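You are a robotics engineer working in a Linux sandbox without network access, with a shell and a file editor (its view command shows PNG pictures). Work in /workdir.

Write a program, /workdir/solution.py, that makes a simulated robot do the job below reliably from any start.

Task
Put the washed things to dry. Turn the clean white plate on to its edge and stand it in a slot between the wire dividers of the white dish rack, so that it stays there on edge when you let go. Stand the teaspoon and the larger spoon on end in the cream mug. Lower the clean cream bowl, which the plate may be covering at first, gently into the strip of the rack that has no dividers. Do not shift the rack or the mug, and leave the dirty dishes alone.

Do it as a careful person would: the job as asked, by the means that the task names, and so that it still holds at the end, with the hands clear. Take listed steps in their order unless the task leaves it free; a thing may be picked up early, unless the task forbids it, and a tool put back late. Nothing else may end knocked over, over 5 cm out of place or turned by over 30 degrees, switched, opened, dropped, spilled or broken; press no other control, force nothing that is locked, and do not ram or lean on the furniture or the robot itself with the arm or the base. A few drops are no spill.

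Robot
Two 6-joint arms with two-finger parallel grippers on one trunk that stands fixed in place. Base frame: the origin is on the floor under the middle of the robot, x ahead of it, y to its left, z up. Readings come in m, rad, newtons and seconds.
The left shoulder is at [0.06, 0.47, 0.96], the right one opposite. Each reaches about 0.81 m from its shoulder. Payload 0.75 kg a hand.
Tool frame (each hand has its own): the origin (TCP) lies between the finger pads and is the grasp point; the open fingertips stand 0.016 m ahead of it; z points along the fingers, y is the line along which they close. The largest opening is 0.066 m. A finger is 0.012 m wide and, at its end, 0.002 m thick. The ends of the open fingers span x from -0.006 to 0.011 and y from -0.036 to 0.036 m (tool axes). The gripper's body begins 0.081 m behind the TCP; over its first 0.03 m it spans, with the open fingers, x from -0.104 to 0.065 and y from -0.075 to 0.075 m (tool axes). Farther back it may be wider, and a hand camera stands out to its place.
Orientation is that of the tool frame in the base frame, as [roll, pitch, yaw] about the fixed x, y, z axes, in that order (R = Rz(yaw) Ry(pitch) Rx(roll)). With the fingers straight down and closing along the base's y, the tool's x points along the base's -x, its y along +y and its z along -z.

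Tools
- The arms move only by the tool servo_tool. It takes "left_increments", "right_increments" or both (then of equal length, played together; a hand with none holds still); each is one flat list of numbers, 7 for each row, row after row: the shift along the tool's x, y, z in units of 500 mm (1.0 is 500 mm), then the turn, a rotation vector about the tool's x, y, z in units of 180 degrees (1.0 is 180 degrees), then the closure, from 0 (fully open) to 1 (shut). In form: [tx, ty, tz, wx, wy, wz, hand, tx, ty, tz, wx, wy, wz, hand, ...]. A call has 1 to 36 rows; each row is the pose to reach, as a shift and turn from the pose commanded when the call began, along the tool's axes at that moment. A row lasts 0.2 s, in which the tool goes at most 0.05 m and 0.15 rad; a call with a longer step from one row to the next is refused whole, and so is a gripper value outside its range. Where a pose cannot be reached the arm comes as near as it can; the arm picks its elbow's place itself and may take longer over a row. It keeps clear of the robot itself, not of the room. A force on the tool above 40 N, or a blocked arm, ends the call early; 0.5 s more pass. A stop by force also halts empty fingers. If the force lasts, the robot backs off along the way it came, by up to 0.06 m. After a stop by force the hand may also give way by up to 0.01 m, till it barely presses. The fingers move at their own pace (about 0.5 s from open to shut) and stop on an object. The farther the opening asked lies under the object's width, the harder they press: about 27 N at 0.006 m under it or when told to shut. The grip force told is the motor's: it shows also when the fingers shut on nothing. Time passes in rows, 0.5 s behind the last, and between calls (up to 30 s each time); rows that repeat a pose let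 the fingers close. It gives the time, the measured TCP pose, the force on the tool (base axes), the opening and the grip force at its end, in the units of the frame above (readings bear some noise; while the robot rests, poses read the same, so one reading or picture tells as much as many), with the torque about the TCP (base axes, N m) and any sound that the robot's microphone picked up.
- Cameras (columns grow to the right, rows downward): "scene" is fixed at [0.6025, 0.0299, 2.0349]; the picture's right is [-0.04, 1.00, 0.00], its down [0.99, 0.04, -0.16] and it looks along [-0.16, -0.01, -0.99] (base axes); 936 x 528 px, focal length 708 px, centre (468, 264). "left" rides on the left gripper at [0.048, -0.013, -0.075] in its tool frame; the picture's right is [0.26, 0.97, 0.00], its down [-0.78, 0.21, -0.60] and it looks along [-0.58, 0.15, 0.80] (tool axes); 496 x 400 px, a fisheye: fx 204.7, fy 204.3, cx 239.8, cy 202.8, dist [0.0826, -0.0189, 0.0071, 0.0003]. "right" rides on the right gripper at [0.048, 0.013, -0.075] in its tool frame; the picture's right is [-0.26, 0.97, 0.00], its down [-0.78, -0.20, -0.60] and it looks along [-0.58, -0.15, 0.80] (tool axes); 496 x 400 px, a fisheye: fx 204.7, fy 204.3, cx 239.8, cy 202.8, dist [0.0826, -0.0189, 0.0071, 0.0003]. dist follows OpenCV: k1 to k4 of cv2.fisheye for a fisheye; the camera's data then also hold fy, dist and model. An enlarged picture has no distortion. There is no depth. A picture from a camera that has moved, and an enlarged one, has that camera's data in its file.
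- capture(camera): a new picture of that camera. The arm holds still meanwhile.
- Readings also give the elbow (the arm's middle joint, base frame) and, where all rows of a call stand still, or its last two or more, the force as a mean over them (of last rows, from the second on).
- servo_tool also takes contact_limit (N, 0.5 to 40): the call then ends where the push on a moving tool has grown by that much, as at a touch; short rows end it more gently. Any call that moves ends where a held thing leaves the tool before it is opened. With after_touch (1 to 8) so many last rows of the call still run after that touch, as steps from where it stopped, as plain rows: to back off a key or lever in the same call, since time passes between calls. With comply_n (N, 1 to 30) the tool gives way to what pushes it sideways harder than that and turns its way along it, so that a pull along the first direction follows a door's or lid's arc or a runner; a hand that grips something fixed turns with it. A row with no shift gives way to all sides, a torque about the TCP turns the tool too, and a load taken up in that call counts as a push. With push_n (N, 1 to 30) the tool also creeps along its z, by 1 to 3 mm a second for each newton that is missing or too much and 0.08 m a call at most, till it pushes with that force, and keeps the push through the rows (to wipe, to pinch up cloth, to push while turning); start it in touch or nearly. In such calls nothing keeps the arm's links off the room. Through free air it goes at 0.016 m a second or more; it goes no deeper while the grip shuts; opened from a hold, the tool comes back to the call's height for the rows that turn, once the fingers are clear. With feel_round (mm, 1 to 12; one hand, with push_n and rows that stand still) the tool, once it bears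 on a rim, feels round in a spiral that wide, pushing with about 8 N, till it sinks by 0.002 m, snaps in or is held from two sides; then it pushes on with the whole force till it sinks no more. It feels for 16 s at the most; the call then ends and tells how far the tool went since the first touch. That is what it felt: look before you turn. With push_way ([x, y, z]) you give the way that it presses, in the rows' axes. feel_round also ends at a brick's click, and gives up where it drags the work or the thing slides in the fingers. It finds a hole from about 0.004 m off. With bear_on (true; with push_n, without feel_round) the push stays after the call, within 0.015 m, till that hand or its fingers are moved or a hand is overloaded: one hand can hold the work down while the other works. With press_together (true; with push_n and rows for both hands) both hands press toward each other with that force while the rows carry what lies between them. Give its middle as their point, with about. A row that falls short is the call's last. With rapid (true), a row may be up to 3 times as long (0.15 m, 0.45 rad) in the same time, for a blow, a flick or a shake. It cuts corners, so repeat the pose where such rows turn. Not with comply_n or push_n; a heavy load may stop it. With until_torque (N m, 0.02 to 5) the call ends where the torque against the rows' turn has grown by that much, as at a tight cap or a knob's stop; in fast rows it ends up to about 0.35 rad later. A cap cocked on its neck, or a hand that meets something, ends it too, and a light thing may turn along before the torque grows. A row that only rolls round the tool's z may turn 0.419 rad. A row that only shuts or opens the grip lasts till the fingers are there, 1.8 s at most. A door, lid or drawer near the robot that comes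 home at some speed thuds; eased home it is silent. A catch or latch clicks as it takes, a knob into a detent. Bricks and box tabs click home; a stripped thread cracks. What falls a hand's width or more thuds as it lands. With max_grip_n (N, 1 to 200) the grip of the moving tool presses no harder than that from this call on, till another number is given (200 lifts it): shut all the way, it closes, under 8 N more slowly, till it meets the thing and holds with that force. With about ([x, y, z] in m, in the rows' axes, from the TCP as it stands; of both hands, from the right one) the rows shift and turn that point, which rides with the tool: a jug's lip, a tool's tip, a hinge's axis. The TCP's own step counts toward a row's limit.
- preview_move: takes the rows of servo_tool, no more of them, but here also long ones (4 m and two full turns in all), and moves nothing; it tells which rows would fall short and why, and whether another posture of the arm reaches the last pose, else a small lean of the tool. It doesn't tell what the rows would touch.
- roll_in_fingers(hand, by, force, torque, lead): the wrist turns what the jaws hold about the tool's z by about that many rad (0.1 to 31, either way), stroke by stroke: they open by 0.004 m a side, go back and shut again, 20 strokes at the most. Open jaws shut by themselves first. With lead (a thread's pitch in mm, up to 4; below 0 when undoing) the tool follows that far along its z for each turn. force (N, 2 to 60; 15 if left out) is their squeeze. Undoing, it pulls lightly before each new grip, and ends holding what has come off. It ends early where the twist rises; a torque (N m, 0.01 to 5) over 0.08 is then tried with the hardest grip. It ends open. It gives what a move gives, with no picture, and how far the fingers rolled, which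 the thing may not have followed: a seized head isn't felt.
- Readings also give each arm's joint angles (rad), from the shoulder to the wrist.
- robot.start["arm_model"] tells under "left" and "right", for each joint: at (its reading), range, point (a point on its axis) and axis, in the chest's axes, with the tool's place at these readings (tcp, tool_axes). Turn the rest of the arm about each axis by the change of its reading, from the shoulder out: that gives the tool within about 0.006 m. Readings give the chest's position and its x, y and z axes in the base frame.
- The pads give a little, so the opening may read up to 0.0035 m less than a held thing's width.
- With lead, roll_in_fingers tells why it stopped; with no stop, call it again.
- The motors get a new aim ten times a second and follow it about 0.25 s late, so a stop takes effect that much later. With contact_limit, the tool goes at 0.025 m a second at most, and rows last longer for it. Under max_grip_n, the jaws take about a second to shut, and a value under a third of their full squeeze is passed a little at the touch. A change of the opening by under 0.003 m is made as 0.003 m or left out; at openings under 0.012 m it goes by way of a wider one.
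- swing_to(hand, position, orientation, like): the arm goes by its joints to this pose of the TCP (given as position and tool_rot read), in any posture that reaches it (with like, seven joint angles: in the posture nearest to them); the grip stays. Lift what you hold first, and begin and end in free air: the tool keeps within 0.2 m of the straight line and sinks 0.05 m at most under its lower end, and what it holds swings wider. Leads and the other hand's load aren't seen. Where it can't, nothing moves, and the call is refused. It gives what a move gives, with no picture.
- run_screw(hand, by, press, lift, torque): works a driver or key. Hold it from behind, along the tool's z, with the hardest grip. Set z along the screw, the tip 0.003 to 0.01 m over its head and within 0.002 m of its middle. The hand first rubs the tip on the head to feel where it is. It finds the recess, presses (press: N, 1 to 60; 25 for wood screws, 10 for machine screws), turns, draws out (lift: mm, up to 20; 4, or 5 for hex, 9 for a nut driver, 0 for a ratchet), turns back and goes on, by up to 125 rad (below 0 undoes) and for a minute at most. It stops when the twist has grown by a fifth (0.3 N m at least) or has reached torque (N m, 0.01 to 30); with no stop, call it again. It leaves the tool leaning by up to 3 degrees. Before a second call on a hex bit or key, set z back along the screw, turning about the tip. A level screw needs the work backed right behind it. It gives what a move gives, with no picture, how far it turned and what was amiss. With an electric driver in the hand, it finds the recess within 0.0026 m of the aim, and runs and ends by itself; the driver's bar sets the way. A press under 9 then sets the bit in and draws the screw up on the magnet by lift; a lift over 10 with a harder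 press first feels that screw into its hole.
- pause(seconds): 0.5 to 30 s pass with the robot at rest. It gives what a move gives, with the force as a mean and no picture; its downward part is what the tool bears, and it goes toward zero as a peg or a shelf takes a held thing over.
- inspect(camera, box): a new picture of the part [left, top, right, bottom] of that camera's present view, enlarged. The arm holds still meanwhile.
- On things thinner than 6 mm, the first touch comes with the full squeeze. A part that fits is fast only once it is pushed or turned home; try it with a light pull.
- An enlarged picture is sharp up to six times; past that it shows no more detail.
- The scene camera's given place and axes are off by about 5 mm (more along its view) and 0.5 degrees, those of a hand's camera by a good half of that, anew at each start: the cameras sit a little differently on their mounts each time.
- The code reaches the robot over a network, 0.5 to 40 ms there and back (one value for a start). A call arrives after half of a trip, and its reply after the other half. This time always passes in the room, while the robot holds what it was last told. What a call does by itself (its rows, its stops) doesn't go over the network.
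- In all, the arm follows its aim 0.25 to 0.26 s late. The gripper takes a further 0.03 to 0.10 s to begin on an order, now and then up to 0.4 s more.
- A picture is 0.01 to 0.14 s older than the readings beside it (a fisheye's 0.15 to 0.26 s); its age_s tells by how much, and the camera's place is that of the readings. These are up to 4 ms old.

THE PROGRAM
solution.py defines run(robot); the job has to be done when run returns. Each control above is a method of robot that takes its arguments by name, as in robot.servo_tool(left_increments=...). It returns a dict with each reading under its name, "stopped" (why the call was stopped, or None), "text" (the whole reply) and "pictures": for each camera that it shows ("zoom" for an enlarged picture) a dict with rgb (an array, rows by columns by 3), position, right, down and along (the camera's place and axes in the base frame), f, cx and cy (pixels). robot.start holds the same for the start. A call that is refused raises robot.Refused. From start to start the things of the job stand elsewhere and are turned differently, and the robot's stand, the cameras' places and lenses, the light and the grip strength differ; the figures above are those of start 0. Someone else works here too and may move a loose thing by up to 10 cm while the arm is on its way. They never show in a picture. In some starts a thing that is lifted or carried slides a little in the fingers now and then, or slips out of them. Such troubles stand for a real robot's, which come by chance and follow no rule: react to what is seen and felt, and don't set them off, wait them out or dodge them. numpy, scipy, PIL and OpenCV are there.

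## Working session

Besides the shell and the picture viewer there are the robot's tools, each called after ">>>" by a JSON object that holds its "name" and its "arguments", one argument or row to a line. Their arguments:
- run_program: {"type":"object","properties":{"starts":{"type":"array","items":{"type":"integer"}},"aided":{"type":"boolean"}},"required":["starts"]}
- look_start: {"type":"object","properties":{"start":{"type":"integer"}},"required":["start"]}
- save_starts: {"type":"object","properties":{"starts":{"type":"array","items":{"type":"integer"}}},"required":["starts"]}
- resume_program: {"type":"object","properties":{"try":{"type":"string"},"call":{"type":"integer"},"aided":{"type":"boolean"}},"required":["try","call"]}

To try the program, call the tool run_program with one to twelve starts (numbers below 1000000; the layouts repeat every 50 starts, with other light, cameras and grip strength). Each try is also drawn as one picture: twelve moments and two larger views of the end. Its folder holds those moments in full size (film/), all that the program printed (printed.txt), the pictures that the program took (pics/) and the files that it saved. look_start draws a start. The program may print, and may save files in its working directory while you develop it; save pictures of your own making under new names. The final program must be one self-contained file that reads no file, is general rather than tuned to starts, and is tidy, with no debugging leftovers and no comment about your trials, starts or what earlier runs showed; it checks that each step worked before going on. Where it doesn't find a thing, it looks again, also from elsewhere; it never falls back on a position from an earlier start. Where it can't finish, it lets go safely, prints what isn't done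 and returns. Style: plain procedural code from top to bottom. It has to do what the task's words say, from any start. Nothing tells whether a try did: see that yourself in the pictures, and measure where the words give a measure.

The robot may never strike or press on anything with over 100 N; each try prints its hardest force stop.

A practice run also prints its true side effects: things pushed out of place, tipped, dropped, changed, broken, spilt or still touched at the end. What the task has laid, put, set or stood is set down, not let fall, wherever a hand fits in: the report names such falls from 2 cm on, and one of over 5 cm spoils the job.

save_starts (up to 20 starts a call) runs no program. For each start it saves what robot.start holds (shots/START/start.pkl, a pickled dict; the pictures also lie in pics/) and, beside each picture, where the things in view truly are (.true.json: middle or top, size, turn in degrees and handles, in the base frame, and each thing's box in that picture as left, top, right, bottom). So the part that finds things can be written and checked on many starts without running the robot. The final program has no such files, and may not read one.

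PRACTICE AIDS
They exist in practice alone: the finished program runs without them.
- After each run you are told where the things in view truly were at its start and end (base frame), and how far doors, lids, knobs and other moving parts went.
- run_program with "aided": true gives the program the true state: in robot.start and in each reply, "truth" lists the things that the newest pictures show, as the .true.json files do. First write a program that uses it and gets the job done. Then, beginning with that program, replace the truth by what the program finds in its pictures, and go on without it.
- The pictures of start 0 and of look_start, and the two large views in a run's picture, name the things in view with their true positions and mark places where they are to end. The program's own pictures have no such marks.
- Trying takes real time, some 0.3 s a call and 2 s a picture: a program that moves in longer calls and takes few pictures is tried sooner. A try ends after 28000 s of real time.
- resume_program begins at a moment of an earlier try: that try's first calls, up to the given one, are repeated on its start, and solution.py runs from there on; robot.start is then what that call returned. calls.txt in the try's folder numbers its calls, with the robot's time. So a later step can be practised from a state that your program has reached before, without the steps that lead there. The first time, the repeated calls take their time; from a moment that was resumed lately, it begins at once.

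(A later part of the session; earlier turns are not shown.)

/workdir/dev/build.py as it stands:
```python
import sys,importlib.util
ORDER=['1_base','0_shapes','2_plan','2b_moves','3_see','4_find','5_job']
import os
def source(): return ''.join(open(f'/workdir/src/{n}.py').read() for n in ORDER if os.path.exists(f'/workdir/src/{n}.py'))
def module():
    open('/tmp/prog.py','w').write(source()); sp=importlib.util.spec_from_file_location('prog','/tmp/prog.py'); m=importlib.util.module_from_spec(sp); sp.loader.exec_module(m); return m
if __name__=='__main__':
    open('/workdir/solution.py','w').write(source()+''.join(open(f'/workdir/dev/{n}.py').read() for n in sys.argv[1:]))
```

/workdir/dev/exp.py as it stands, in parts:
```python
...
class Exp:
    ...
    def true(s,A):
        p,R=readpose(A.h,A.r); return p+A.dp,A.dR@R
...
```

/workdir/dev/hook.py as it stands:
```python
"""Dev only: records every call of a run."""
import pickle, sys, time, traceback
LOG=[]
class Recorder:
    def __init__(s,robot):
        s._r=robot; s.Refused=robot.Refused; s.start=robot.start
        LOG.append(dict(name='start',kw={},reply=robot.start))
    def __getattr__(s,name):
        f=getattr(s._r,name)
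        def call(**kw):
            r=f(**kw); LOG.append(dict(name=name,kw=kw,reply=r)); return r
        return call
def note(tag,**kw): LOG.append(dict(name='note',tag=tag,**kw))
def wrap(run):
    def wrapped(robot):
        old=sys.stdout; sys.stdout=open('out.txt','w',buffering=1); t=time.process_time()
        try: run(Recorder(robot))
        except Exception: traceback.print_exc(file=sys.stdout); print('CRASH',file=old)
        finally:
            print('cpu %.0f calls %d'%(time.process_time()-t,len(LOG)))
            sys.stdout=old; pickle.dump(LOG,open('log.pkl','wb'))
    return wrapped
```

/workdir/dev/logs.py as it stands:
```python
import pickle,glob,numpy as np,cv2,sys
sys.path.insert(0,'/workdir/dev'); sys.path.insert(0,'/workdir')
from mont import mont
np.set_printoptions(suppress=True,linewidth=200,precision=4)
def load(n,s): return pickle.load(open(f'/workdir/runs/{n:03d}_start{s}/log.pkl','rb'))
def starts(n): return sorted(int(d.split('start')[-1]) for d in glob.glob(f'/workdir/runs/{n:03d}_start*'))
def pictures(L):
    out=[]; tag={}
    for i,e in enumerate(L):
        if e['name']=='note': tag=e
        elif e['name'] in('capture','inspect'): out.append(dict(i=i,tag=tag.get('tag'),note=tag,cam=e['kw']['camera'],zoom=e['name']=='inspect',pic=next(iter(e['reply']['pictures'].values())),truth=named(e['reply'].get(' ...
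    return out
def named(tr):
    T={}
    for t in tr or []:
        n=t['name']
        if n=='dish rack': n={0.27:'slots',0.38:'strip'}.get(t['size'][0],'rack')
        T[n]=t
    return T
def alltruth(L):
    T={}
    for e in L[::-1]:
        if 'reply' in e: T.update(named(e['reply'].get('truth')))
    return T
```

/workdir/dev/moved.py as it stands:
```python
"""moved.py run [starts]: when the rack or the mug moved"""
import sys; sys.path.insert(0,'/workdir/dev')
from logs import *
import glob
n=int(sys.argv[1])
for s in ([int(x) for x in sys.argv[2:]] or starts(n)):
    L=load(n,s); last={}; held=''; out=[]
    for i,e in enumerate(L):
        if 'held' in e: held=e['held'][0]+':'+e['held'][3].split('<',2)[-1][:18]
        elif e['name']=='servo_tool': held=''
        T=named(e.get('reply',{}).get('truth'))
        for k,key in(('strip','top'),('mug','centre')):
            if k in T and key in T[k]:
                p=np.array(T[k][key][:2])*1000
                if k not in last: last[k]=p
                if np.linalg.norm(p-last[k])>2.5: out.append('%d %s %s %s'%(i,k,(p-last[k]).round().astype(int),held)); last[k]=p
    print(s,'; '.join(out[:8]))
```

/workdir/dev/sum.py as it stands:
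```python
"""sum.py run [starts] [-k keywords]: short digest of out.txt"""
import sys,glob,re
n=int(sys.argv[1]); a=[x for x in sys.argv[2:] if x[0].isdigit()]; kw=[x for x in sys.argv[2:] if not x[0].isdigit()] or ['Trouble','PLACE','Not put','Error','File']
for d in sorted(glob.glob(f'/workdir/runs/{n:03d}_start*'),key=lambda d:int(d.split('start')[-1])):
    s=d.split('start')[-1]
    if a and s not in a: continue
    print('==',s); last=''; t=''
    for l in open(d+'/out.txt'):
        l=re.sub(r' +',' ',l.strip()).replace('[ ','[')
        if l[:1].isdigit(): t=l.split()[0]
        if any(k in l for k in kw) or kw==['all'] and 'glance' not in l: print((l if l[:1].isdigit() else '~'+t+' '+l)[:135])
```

```bash
cd /workdir; python3 - <<'E'
import json,glob
f=sorted(glob.glob('shots/*/pics/*scene*.true.json')+glob.glob('shots/*/*scene*.true.json'))[0]
d=json.load(open(f)); print(list(d)[:5])
for k,v in d.items():
    if isinstance(v,list):
        for t in v:
            if isinstance(t,dict) and ('rack' in str(t.get('name')) or 'mug' in str(t.get('name'))): print(t)
E
python3 dev/sum.py 039 137 all | cut -c1-150
```

```text
['time_s', 'things']
{'name': 'dish rack', 'top': [0.548, 0.04, 0.924], 'size': [0.27, 0.096], 'yaw': -90.0}
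{'name': 'drying mug', 'top': [0.603, -0.372, 0.907], 'size': [0.051, 0.051], 'yaw': -88.0}
{'name': 'dish rack', 'top': [0.417, 0.0, 0.924], 'size': [0.38, 0.134], 'yaw': -90.0}
{'name': 'mug', 'centre': [0.604, -0.39, 0.947], 'size': [0.116, 0.078, 0.095], 'yaw': -88.0, 'tilt': 0, 'foot_top_z': [0.9, 0.995], 'handles': [[0.605, -0.443, 0.955]], 'box': [149, 345, 238, 400]}
== 137
3 rack 0.88 [0.379 0.041 0.9 ] [0. 0.]
32 recognise plate 3 best 0.75 other 0.27 [0.456 0.383 0.98 ] tilt 0 err [4 -3 -2]
32 recognise bowl 3 best 0.00 other 0.26 NONE
32 choose 0.003 [0.25 0.34 0.15 0. 0. 6.88 1. 0.09 0. -0.03]
38 sight plate 0.77 True [6. 9. -2.] 1deg err [10 6 -4]
42 sight plate 0.76 True [-0. 0. 1.] 0deg err [10 6 -3]
50 short pick [0. 2. 1.] w 0.036
60 choose 0.002 [6.63 0.98 0.07 0. -0.84]
79 grip plate 0.39 [0. -0. -4.] [-1. -1. 1.] hand [3. -1. 2.] err [3 0 -2]
79 choose 0.001 [7.27 0.96 0.04 0. -0.1 ]
118 short put [2. 1. 4.] w 0.0035
132 rack 0.83 [0.378 0.041 0.9 ] [0. 0.]
143 IN PLACE plate 0.36 err [1 7 -3] true [0.424, 0.155, 1.02] 81
162 recognise mug 3 best 0.72 other 0.44 [0.493 -0.363 0.9 ] tilt 0 err [0 -2 1]
162 recognise spoon 3 best 0.46 other 0.38 [0.308 -0.343 0.9 ] tilt 0 err [9 -2 0]
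162 recognise teaspoon 3 best 0.52 other 0.48 [0.327 -0.273 0.9 ] tilt 0 err [1 -1 0]
162 choose 0.002 [-0.03 0.05 0.09 0. -0.61 0.2 1.79 -0.06 0. 0. ]
166 sight teaspoon 0.44 True [0. -2. -0.] 1deg err [2 -3 0]
170 sight teaspoon 0.43 True [-4. 1. -0.] 0deg err [-2 -2 0]
192 short pick [0. 0. -2.] w 0.0217
205 sight mug 0.57 True [0. 3. -0.] 0deg err [0 1 1]
205 choose 0.001 [0.2 1.27 -0.06 0. 0. ]
224 grip teaspoon 0.56 [-2. 2. 5.] [8. -4. -1.] hand [-1. 5. 2.] err [5 4 -6]
224 choose 0.000 [0.27 1.25 -0.17 0. 0. ]
263 short put [-0. -0. -1.] w 0.007
284 aslarge 0.21
284 IN PLACE teaspoon 0.50 err [2 5 5] true [0.508, -0.344, 0.971] 68
286 choose 0.002 [-0.04 0.04 0.18 0. -0.37 0.42 -1.41 -0.37 0. 0. ]
291 sight spoon 0.39 True [-11. 3. -0.] 0deg err [-2 1 0]
295 sight spoon 0.35 True [-1. -4. 0.] 2deg err [-3 -3 0]
320 short pick [-0. -0. 2.] w 0.027
335 sight mug 0.55 True [4. 5. 0.] 0deg err [4 6 1]
335 choose 0.001 [0.42 -1.52 -0.66 0. 0. ]
354 grip spoon 0.40 [4. 2. 1.] [7. 0. -1.] hand [4. 2. -3.] err [7 7 -8]
354 choose 0.000 [0.37 -1.38 -0.7 0. 0. ]
395 short put [-0. -1. 0.] w 0.0092
417 IN PLACE spoon 0.56 err [3 10 -3] true [0.51, -0.398, 0.989] 62
436 recognise bowl 3 best 0.71 other 0.27 [0.459 0.38 0.968] tilt 0 err [-2 -3 0]
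436 choose 0.002 [-1.17 0.3 -0.37 0. 0.93 0.15 -0.83 0. 0. 0. ]
440 sight bowl 0.61 True [6. -1. -2.] 0deg err [4 -4 -2]
444 sight bowl 0.15 False [0. 0. 0.] 0deg err [-69 24 -2]
~444 Trouble: the bowl has been moved
465 recognise bowl 3 best 0.63 other 0.57 [0.537 0.355 0.967] tilt 0 err [3 1 -1]
465 choose 0.001 [-1.09 0.3 -0.3 0. 0.24 -0.45 -0.85 0. 0. 0. ]
468 sight bowl 0.56 True [10. -1. -2.] 0deg err [13 0 -2]
472 sight bowl 0.59 True [3. -0. -1.] 0deg err [16 -1 -3]
480 short pick [-1. 0. -0.] w 0.036
492 choose 0.001 [-0.15 -0.85 0. 0. 0. ]
510 grip bowl 0.49 [-0. -2. -8.] [-5. -2. 1.] hand [-11. 2. -2.] err [0 -1 1]
510 choose 0.000 [-0.13 -0.82 0. 0. 0. ]
554 short put [-4. 4. 2.] w 0.0089
571 rack 0.68 [0.379 0.04 0.9 ] [3.4 -2.3]
583 IN PLACE bowl 0.58 err [-3 6 -5] true [0.305, -0.083, 0.959] 5
~583 All four things are put to dry.
~583 cpu 84 calls 588
```

```bash
cd /workdir; cat dev/rel.py; cat dev/t_hand.py | head -30; ls runs | wc -l
```

```text
"""rel.py run start i j: left tcp, plate and rack round a release"""
import sys; sys.path.insert(0,'/workdir/dev')
from t_hand import *
r,s,i,j=map(int,sys.argv[1:5]); L=load(r,s)
for k in range(i,j):
    e=L[k]
    if e['name']!='servo_tool': continue
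    R=e['reply']; T=named(R.get('truth')); p=T.get('side plate',{}); q=T.get('strip',{})
    M=Rotation.from_euler('xyz',R['left_tool_rot']).as_matrix()
    print(k,'w%2.0f'%(R['left_gripper_width']*1e3),'tcp',(np.array(R['left_position'])*1e3).round().astype(int),'z',M[:,2].round(2),'y',M[:,1].round(2),'plate',(np.array(p.get('centre',0))*1e3).round().astype(int),p.get('tilt'),p.get('yaw'),'rack',(np.array(q.get('top',[0,0])[:2])*1e3).round().astype(int))
import sys,time; sys.path.insert(0,'/workdir/dev')
from logs import *; import build; S=build.module(); globals().update({k:v for k,v in vars(S).items() if k[0]!='_'})
def draw(v,parts,pose,im=None,k=2,col=(0,0,255)):
    if im is None: im=cv2.resize(v.picture['rgb'][:,:,::-1].copy(),None,fx=k,fy=k,interpolation=cv2.INTER_CUBIC)
    for p in parts:
        u=pixels_of(v,carry(pose,p.mean(1)))
        for z in u: cv2.circle(im,(int((z.real+.5)*k*16-8),int((z.imag+.5)*k*16-8)),16,col,-1,cv2.LINE_AA,4)
    return im
if __name__=='__main__':
  n=int(sys.argv[1]); ims=[]
  for s in starts(n):
    L=load(n,s); P=pictures(L); d=L[0]['reply']
    v=make_view(d['pictures']['scene']); z=make_view(P[0]['pic'])
    C=scan(z,'rack',.9,(.25,.7,-.35,.35),.004,np.arange(0,360,2)*DEG)
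    R=[fit([z],OUTLINES['rack'],lambda x:nudge(c,x.T),[.02,.02,.02,.1,.1,.05],2,1500,80) for c in C]; rack,sc=max(R,key=lambda r:r[1])
    print(s,'scene',rack[:3,3],np.degrees(rack[2,:2]),np.round([r[1] for r in R],2))
    for h in('left','right'):
        arm=SimpleNamespace(side=h); take_reading(arm,d); m=calibrate_mount(arm,d['pictures'][h])
        for p in P:
            if p['cam']!=h or p['zoom']: continue
            rd=p['note']['read']; v=make_view(p['pic'],m); out=[]
            for rep in range(3):
                t=time.time()
                T,sc=fit([v],OUTLINES['rack'],lambda x:np.linalg.inv(nudge(rd,x.T))@rack,[.02]*3+[.12]*3,1.5,12000,80)
                e=difference(rack@np.linalg.inv(T),rd); print('  ',p['tag'],round(sc,2),(e[:3]*1000).round(1),np.degrees(e[3:]).round(1),'%.1f'%(time.time()-t),end='')
            print(); ims.append(draw(v,OUTLINES['rack'],T)[:480])
  mont(ims[:12],'/workdir/view/a.png',3,.65)
142
```

```bash
cd /workdir; cat > dev/plate_end.py <<'E'
"""plate_end.py runs: where the plate and bowl truly end in the rack's frame"""
import sys,glob; sys.path.insert(0,'/workdir/dev')
from t_hand import *
for r in map(int,sys.argv[1:]):
  out=[]
  for s in starts(r):
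    try: L=load(r,s)
    except Exception as e: continue
    last={}
    for e in L:
        R=e.get('reply') or {}
        last.update(named(R.get('truth')) if R.get('truth') else {})
    if 'strip' not in last or 'side plate' not in last: continue
    st=last['strip']; yaw=np.radians(st['yaw']+90); u=np.array([np.cos(yaw),np.sin(yaw)]); v=np.array([-u[1],u[0]])
    d=np.array(last['side plate']['centre'][:2])-st['top'][:2]
    out.append('%d:a%.0f/%d'%(s,1e3*(d@u-.083),last['side plate'].get('tilt',0)))
  print(r,' '.join(out))
E
OMP_NUM_THREADS=1 python3 dev/plate_end.py 22 23 24 25 28 30 31 32 33 34 36 38 39 2>&1 | cut -c1-250
```

```text
22 3:a45/81 5:a35/114 6:a55/90 7:a50/81 8:a44/81 10:a50/81 25:a46/90 111:a38/84
23 5:a46/81 6:a32/90 12:a54/81 13:a55/81 64:a45/81 111:a35/84
24 15:a52/81 18:a17/84 19:a41/81 20:a48/81 21:a45/81 66:a39/81 67:a41/81
25 15:a49/81 18:a11/84 23:a43/81 24:a52/81 26:a52/81 27:a60/94
28 28:a56/81 29:a54/81 30:a46/81 31:a40/81 32:a55/81 33:a51/81
30 34:a52/81 35:a47/90 36:a50/81 37:a8/83 38:a41/81 39:a49/81
31 29:a22/81 33:a43/81 36:a53/81 39:a51/81
32 59:a55/81 61:a49/98 65:a48/81 72:a54/81 75:a50/90 80:a49/81
33 61:a38/84 68:a27/84 77:a61/94 80:a51/81 89:a54/81 161:a50/84
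34 61:a45/84 68:a33/84 100:a42/81 101:a29/90 102:a48/81 103:a46/81 104:a41/81 105:a53/81
36 106:a38/91 107:a42/81 108:a50/81 109:a41/81 110:a42/81 112:a56/81 113:a55/81 114:a54/81 116:a55/81 117:a55/81
38 118:a42/84 119:a28/81 120:a52/81 121:a47/81 122:a50/81 123:a46/81 124:a53/81 125:a18/91 126:a36/81 127:a63/94
39 128:a52/81 129:a50/81 130:a53/81 131:a41/81 132:a43/81 133:a52/81 134:a52/81 135:a49/91 136:a43/81 137:a-22/83 138:a49/81 139:a43/81
```

```bash
cd /workdir; python3 dev/sum.py 039 134 all | cut -c1-150 | sed -n '14,80p'; python3 dev/moved.py 39 2>&1 | cut -c1-200 | grep -i -E "mug|==" | head -30
```

```text
140 IN PLACE plate 0.30 err [1 8 -2] true [0.453, 0.116, 1.02] 81
159 recognise mug 3 best 0.72 other 0.36 [0.493 -0.373 0.9 ] tilt 0 err [2 1 1]
159 recognise spoon 3 best 0.50 other 0.44 [0.321 -0.346 0.9 ] tilt 0 err [6 0 0]
159 recognise teaspoon 3 best 0.62 other 0.48 [0.328 -0.428 0.9 ] tilt 0 err [3 0 0]
159 choose 0.002 [-0.03 0. 0.1 0. -0.83 0.2 1.77 0.01 0. 0. ]
163 sight teaspoon 0.43 True [-3. -0. 0.] 0deg err [0 0 0]
167 sight teaspoon 0.45 True [1. 0. -0.] 1deg err [1 0 0]
191 short pick [-0. -0. -1.] w 0.0216
204 sight mug 0.60 True [-0. 0. 0.] 0deg err [2 1 1]
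204 choose 0.001 [0.19 1.3 0.07 0. 0. ]
223 grip teaspoon 0.50 [-7. 2. 3.] [9. -2. -3.] hand [2. -2. -0.] err [5 -3 -8]
223 choose 0.000 [0.27 1.72 0.34 0. 0. ]
262 short put [-2. -1. -1.] w 0.0073
283 aslarge 0.20
283 IN PLACE teaspoon 0.36 err [0 1 4] true [0.486, -0.347, 0.972] 70
285 choose 0.002 [-0.03 0.08 -0.06 0. 0.03 0.18 1.34 -0.49 0. 0. ]
289 sight spoon 0.49 True [-2. -5. -0.] 0deg err [4 -5 0]
293 sight spoon 0.47 True [-5. 0. -0.] 1deg err [-1 -5 0]
313 short pick [0. -0. 0.] w 0.0269
~313 Trouble: the right arm stopped in row 3 (right hand): the held thing left the tool; the commanded pose is now the measured one
342 recognise mug 3 best 0.66 other 0.38 [0.492 -0.373 0.9 ] tilt 0 err [0 1 1]
342 recognise spoon 3 best 0.51 other 0.31 [0.368 -0.348 0.9 ] tilt 0 err [0 -1 0]
342 choose 0.003 [-0.02 0.13 -0.26 0. -1. 0.41 0.42 -0.44 0. 0. ]
347 sight spoon 0.51 True [-3. 1. -0.] 3deg err [-4 -1 0]
351 sight spoon 0.47 True [5. -0. 0.] 0deg err [1 -1 0]
376 short pick [1. -1. -1.] w 0.0266
~376 Trouble: the right arm stopped in row 16 (right hand): the held thing left the tool; the commanded pose is now the measured one
406 recognise mug 3 best 0.65 other 0.37 [0.499 -0.382 0.9 ] tilt 0 err [1 1 1]
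406 recognise spoon 3 best 0.00 other 0.36 NONE
417 recognise mug 5 best 0.65 other 0.37 [0.499 -0.382 0.9 ] tilt 0 err [1 1 1]
417 recognise spoon 5 best 0.39 other 0.34 [0.441 -0.384 0.9 ] tilt 0 err [-5 6 0]
417 choose 0.019 [-0.01 -0.52 0.08 -0. 0.17 0.23 1.68 0.68 0.01 0. ]
417 choose 0.014 [0.02 -0.39 -0.25 0. 0.33 -0.05 -0.13 0.41]
422 sight spoon 0.56 True [5. -7. 0.] 0deg err [0 -1 0]
426 sight spoon 0.53 True [-0. 0. -0.] 0deg err [0 -1 0]
442 short pick [0. 0. -4.] w 0.0275
490 choose 0.001 [-0.03 -0.05 0.05 -0. 0.27 0.42 -0.03 -0.32 0. 0. ]
493 sight spoon 0.56 True [-2. -5. 0.] 1deg err [3 -2 3]
497 sight spoon 0.56 True [-1. 0. -0.] 1deg err [2 -2 3]
519 short pick [-1. -1. 2.] w 0.0269
~519 Trouble: the right arm stopped in row 3 (right hand): the held thing left the tool; the commanded pose is now the measured one
550 recognise mug 3 best 0.65 other 0.40 [0.498 -0.382 0.9 ] tilt 0 err [0 1 1]
550 recognise spoon 3 best 0.54 other 0.28 [0.417 -0.509 0.9 ] tilt 0 err [1 4 0]
550 choose 0.001 [-0.05 -0. 0.16 -0. 0.39 0.42 0.04 0.02 0. 0. ]
553 sight spoon 0.64 True [1. -2. 0.] 0deg err [2 2 0]
557 sight spoon 0.64 True [-4. 2. 0.] 1deg err [-3 4 0]
578 short pick [-1. -1. -1.] w 0.0272
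591 sight mug 0.55 True [0. 0. 0.] 0deg err [0 1 1]
591 choose 0.000 [0.42 0.24 0.17 0. 0. ]
608 grip spoon 0.26 [-5. 9. 9.] [101. -18. 31.] hand [8. 2. -2.] err [2 5 3]
608 choose 0.007 [0.24 0.53 2.28 0. 0. ]
641 short put [-1. -0. 0.] w 0.0018
664 IN PLACE spoon 0.59 err [1 -1 0] true [0.513, -0.364, 0.983] 55
684 recognise bowl 3 best 0.69 other 0.27 [0.488 0.379 0.966] tilt 0 err [8 -2 -2]
684 choose 0.006 [0.07 0.3 -0.23 0. -0.65 2.11 -1.64 0. 0. 0. ]
688 sight bowl 0.54 True [-7. 0. -5.] 0deg err [2 -2 -7]
692 sight bowl 0.48 True [3. 5. -5.] 0deg err [5 3 -12]
704 short pick [1. -1. 1.] w 0.036
715 choose 0.005 [2.04 -1.64 0. 0. 0. ]
733 grip bowl 0.53 [-2. 3. -10.] [7. 1. -0.] hand [-1. 1. -2.] err [-1 2 -2]
733 choose 0.011 [1.86 -1.6 0. 0. 0. ]
782 short put [-3. 3. 3.] w 0.01
799 rack 0.75 [0.408 -0.003 0.9 ] [0. 0.]
811 IN PLACE bowl 0.57 err [1 5 -3] true [0.323, -0.063, 0.958] 0
~811 All four things are put to dry.
~811 cpu 110 calls 816
134 384 mug [ 3 -2] spoon:pick<move_to_place; 385 mug [ 2 -8] spoon:look_over<line_up<
```

```bash
cd /workdir; python3 - <<'E'
import sys; sys.path.insert(0,'/workdir/dev')
from t_hand import *
L=load(39,137); last=None
for k in range(505,len(L)):
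    e=L[k]; R=e.get('reply') or {}
    if not R.get('truth'): continue
    T=named(R['truth']); p=T.get('side plate'); q=T.get('strip'); b=T.get('cereal bowl')
    key=(p and p['centre'], q and q['top'])
    if key!=last and p: print(k,e['name'],round(R.get('time',0),1),p and (p['centre'],p['tilt'],p['yaw']),q and q['top'],b and b['centre'],R.get('left_gripper_width'))
    if p: last=key
E
```

```text
505 inspect 0 ([0.424, 0.155, 1.02], 81, -6.0) [0.301, 0.036, 0.923] [0.329, -0.087, 1.085] None
537 servo_tool 592.5 ([0.42, 0.155, 1.02], 81, -7.0) [0.301, 0.036, 0.923] [0.31, -0.082, 0.989] 0.0089
538 servo_tool 593.2 ([0.395, 0.161, 1.017], 84, -5.0) [0.3, 0.037, 0.919] [0.306, -0.083, 0.986] 0.0089
539 servo_tool 594.0 ([0.393, 0.161, 1.017], 84, -5.0) [0.3, 0.037, 0.919] [0.306, -0.081, 0.978] 0.0089
540 servo_tool 594.7 ([0.392, 0.16, 1.016], 83, -8.0) [0.3, 0.037, 0.919] [0.305, -0.083, 0.976] 0.009
548 servo_tool 600.8 ([0.395, 0.157, 1.018], 82, -9.0) [0.3, 0.037, 0.921] [0.308, -0.086, 0.96] 0.0089
549 servo_tool 601.5 ([0.397, 0.156, 1.02], 82, -9.0) [0.301, 0.036, 0.922] [0.308, -0.086, 0.959] 0.0089
550 servo_tool 602.3 ([0.397, 0.155, 1.02], 81, -9.0) [0.301, 0.036, 0.923] [0.308, -0.086, 0.958] 0.009
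552 servo_tool 603.8 ([0.399, 0.154, 1.021], 81, -10.0) [0.301, 0.036, 0.924] [0.309, -0.087, 0.958] 0.0089
554 servo_tool 605.9 ([0.361, 0.159, 1.014], 83, -17.0) [0.3, 0.037, 0.919] [0.305, -0.083, 0.959] 0.0359
```

```bash
cd /workdir; python3 dev/build.py; wc -l solution.py; grep -n -i -E "print|open\(|truth|pickle|debug|todo|start [0-9]|run [0-9]" solution.py; python3 - <<'E'
import ast,re
src=open('/workdir/solution.py').read(); t=ast.parse(src)
defs=[n.name for n in t.body if isinstance(n,(ast.FunctionDef,ast.ClassDef))]+[x.id for n in t.body if isinstance(n,ast.Assign) for tg in n.targets for x in ast.walk(tg) if isinstance(x,ast.Name)]
used=[n.id for n in ast.walk(t) if isinstance(n,ast.Name) and isinstance(n.ctx,ast.Load)]
print('unused:',[d for d in defs if d not in used])
for f in ast.walk(t):
    if isinstance(f,ast.FunctionDef):
        st={n.id for n in ast.walk(f) if isinstance(n,ast.Name) and isinstance(n.ctx,ast.Store)}|{a.arg for a in f.args.args}
        ld={n.id for n in ast.walk(f) if isinstance(n,ast.Name) and isinstance(n.ctx,ast.Load)}
        if st-ld-{'_'}: print(f.name,st-ld-{'_'})
print(max(map(len,src.splitlines())))
E
```

```text
1366 solution.py
1298:        print("Trouble:", trouble)
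1366:    print("Not put to dry: " + ", ".join(undone) if undone else "All four things are put to dry.")
unused: []
119
```

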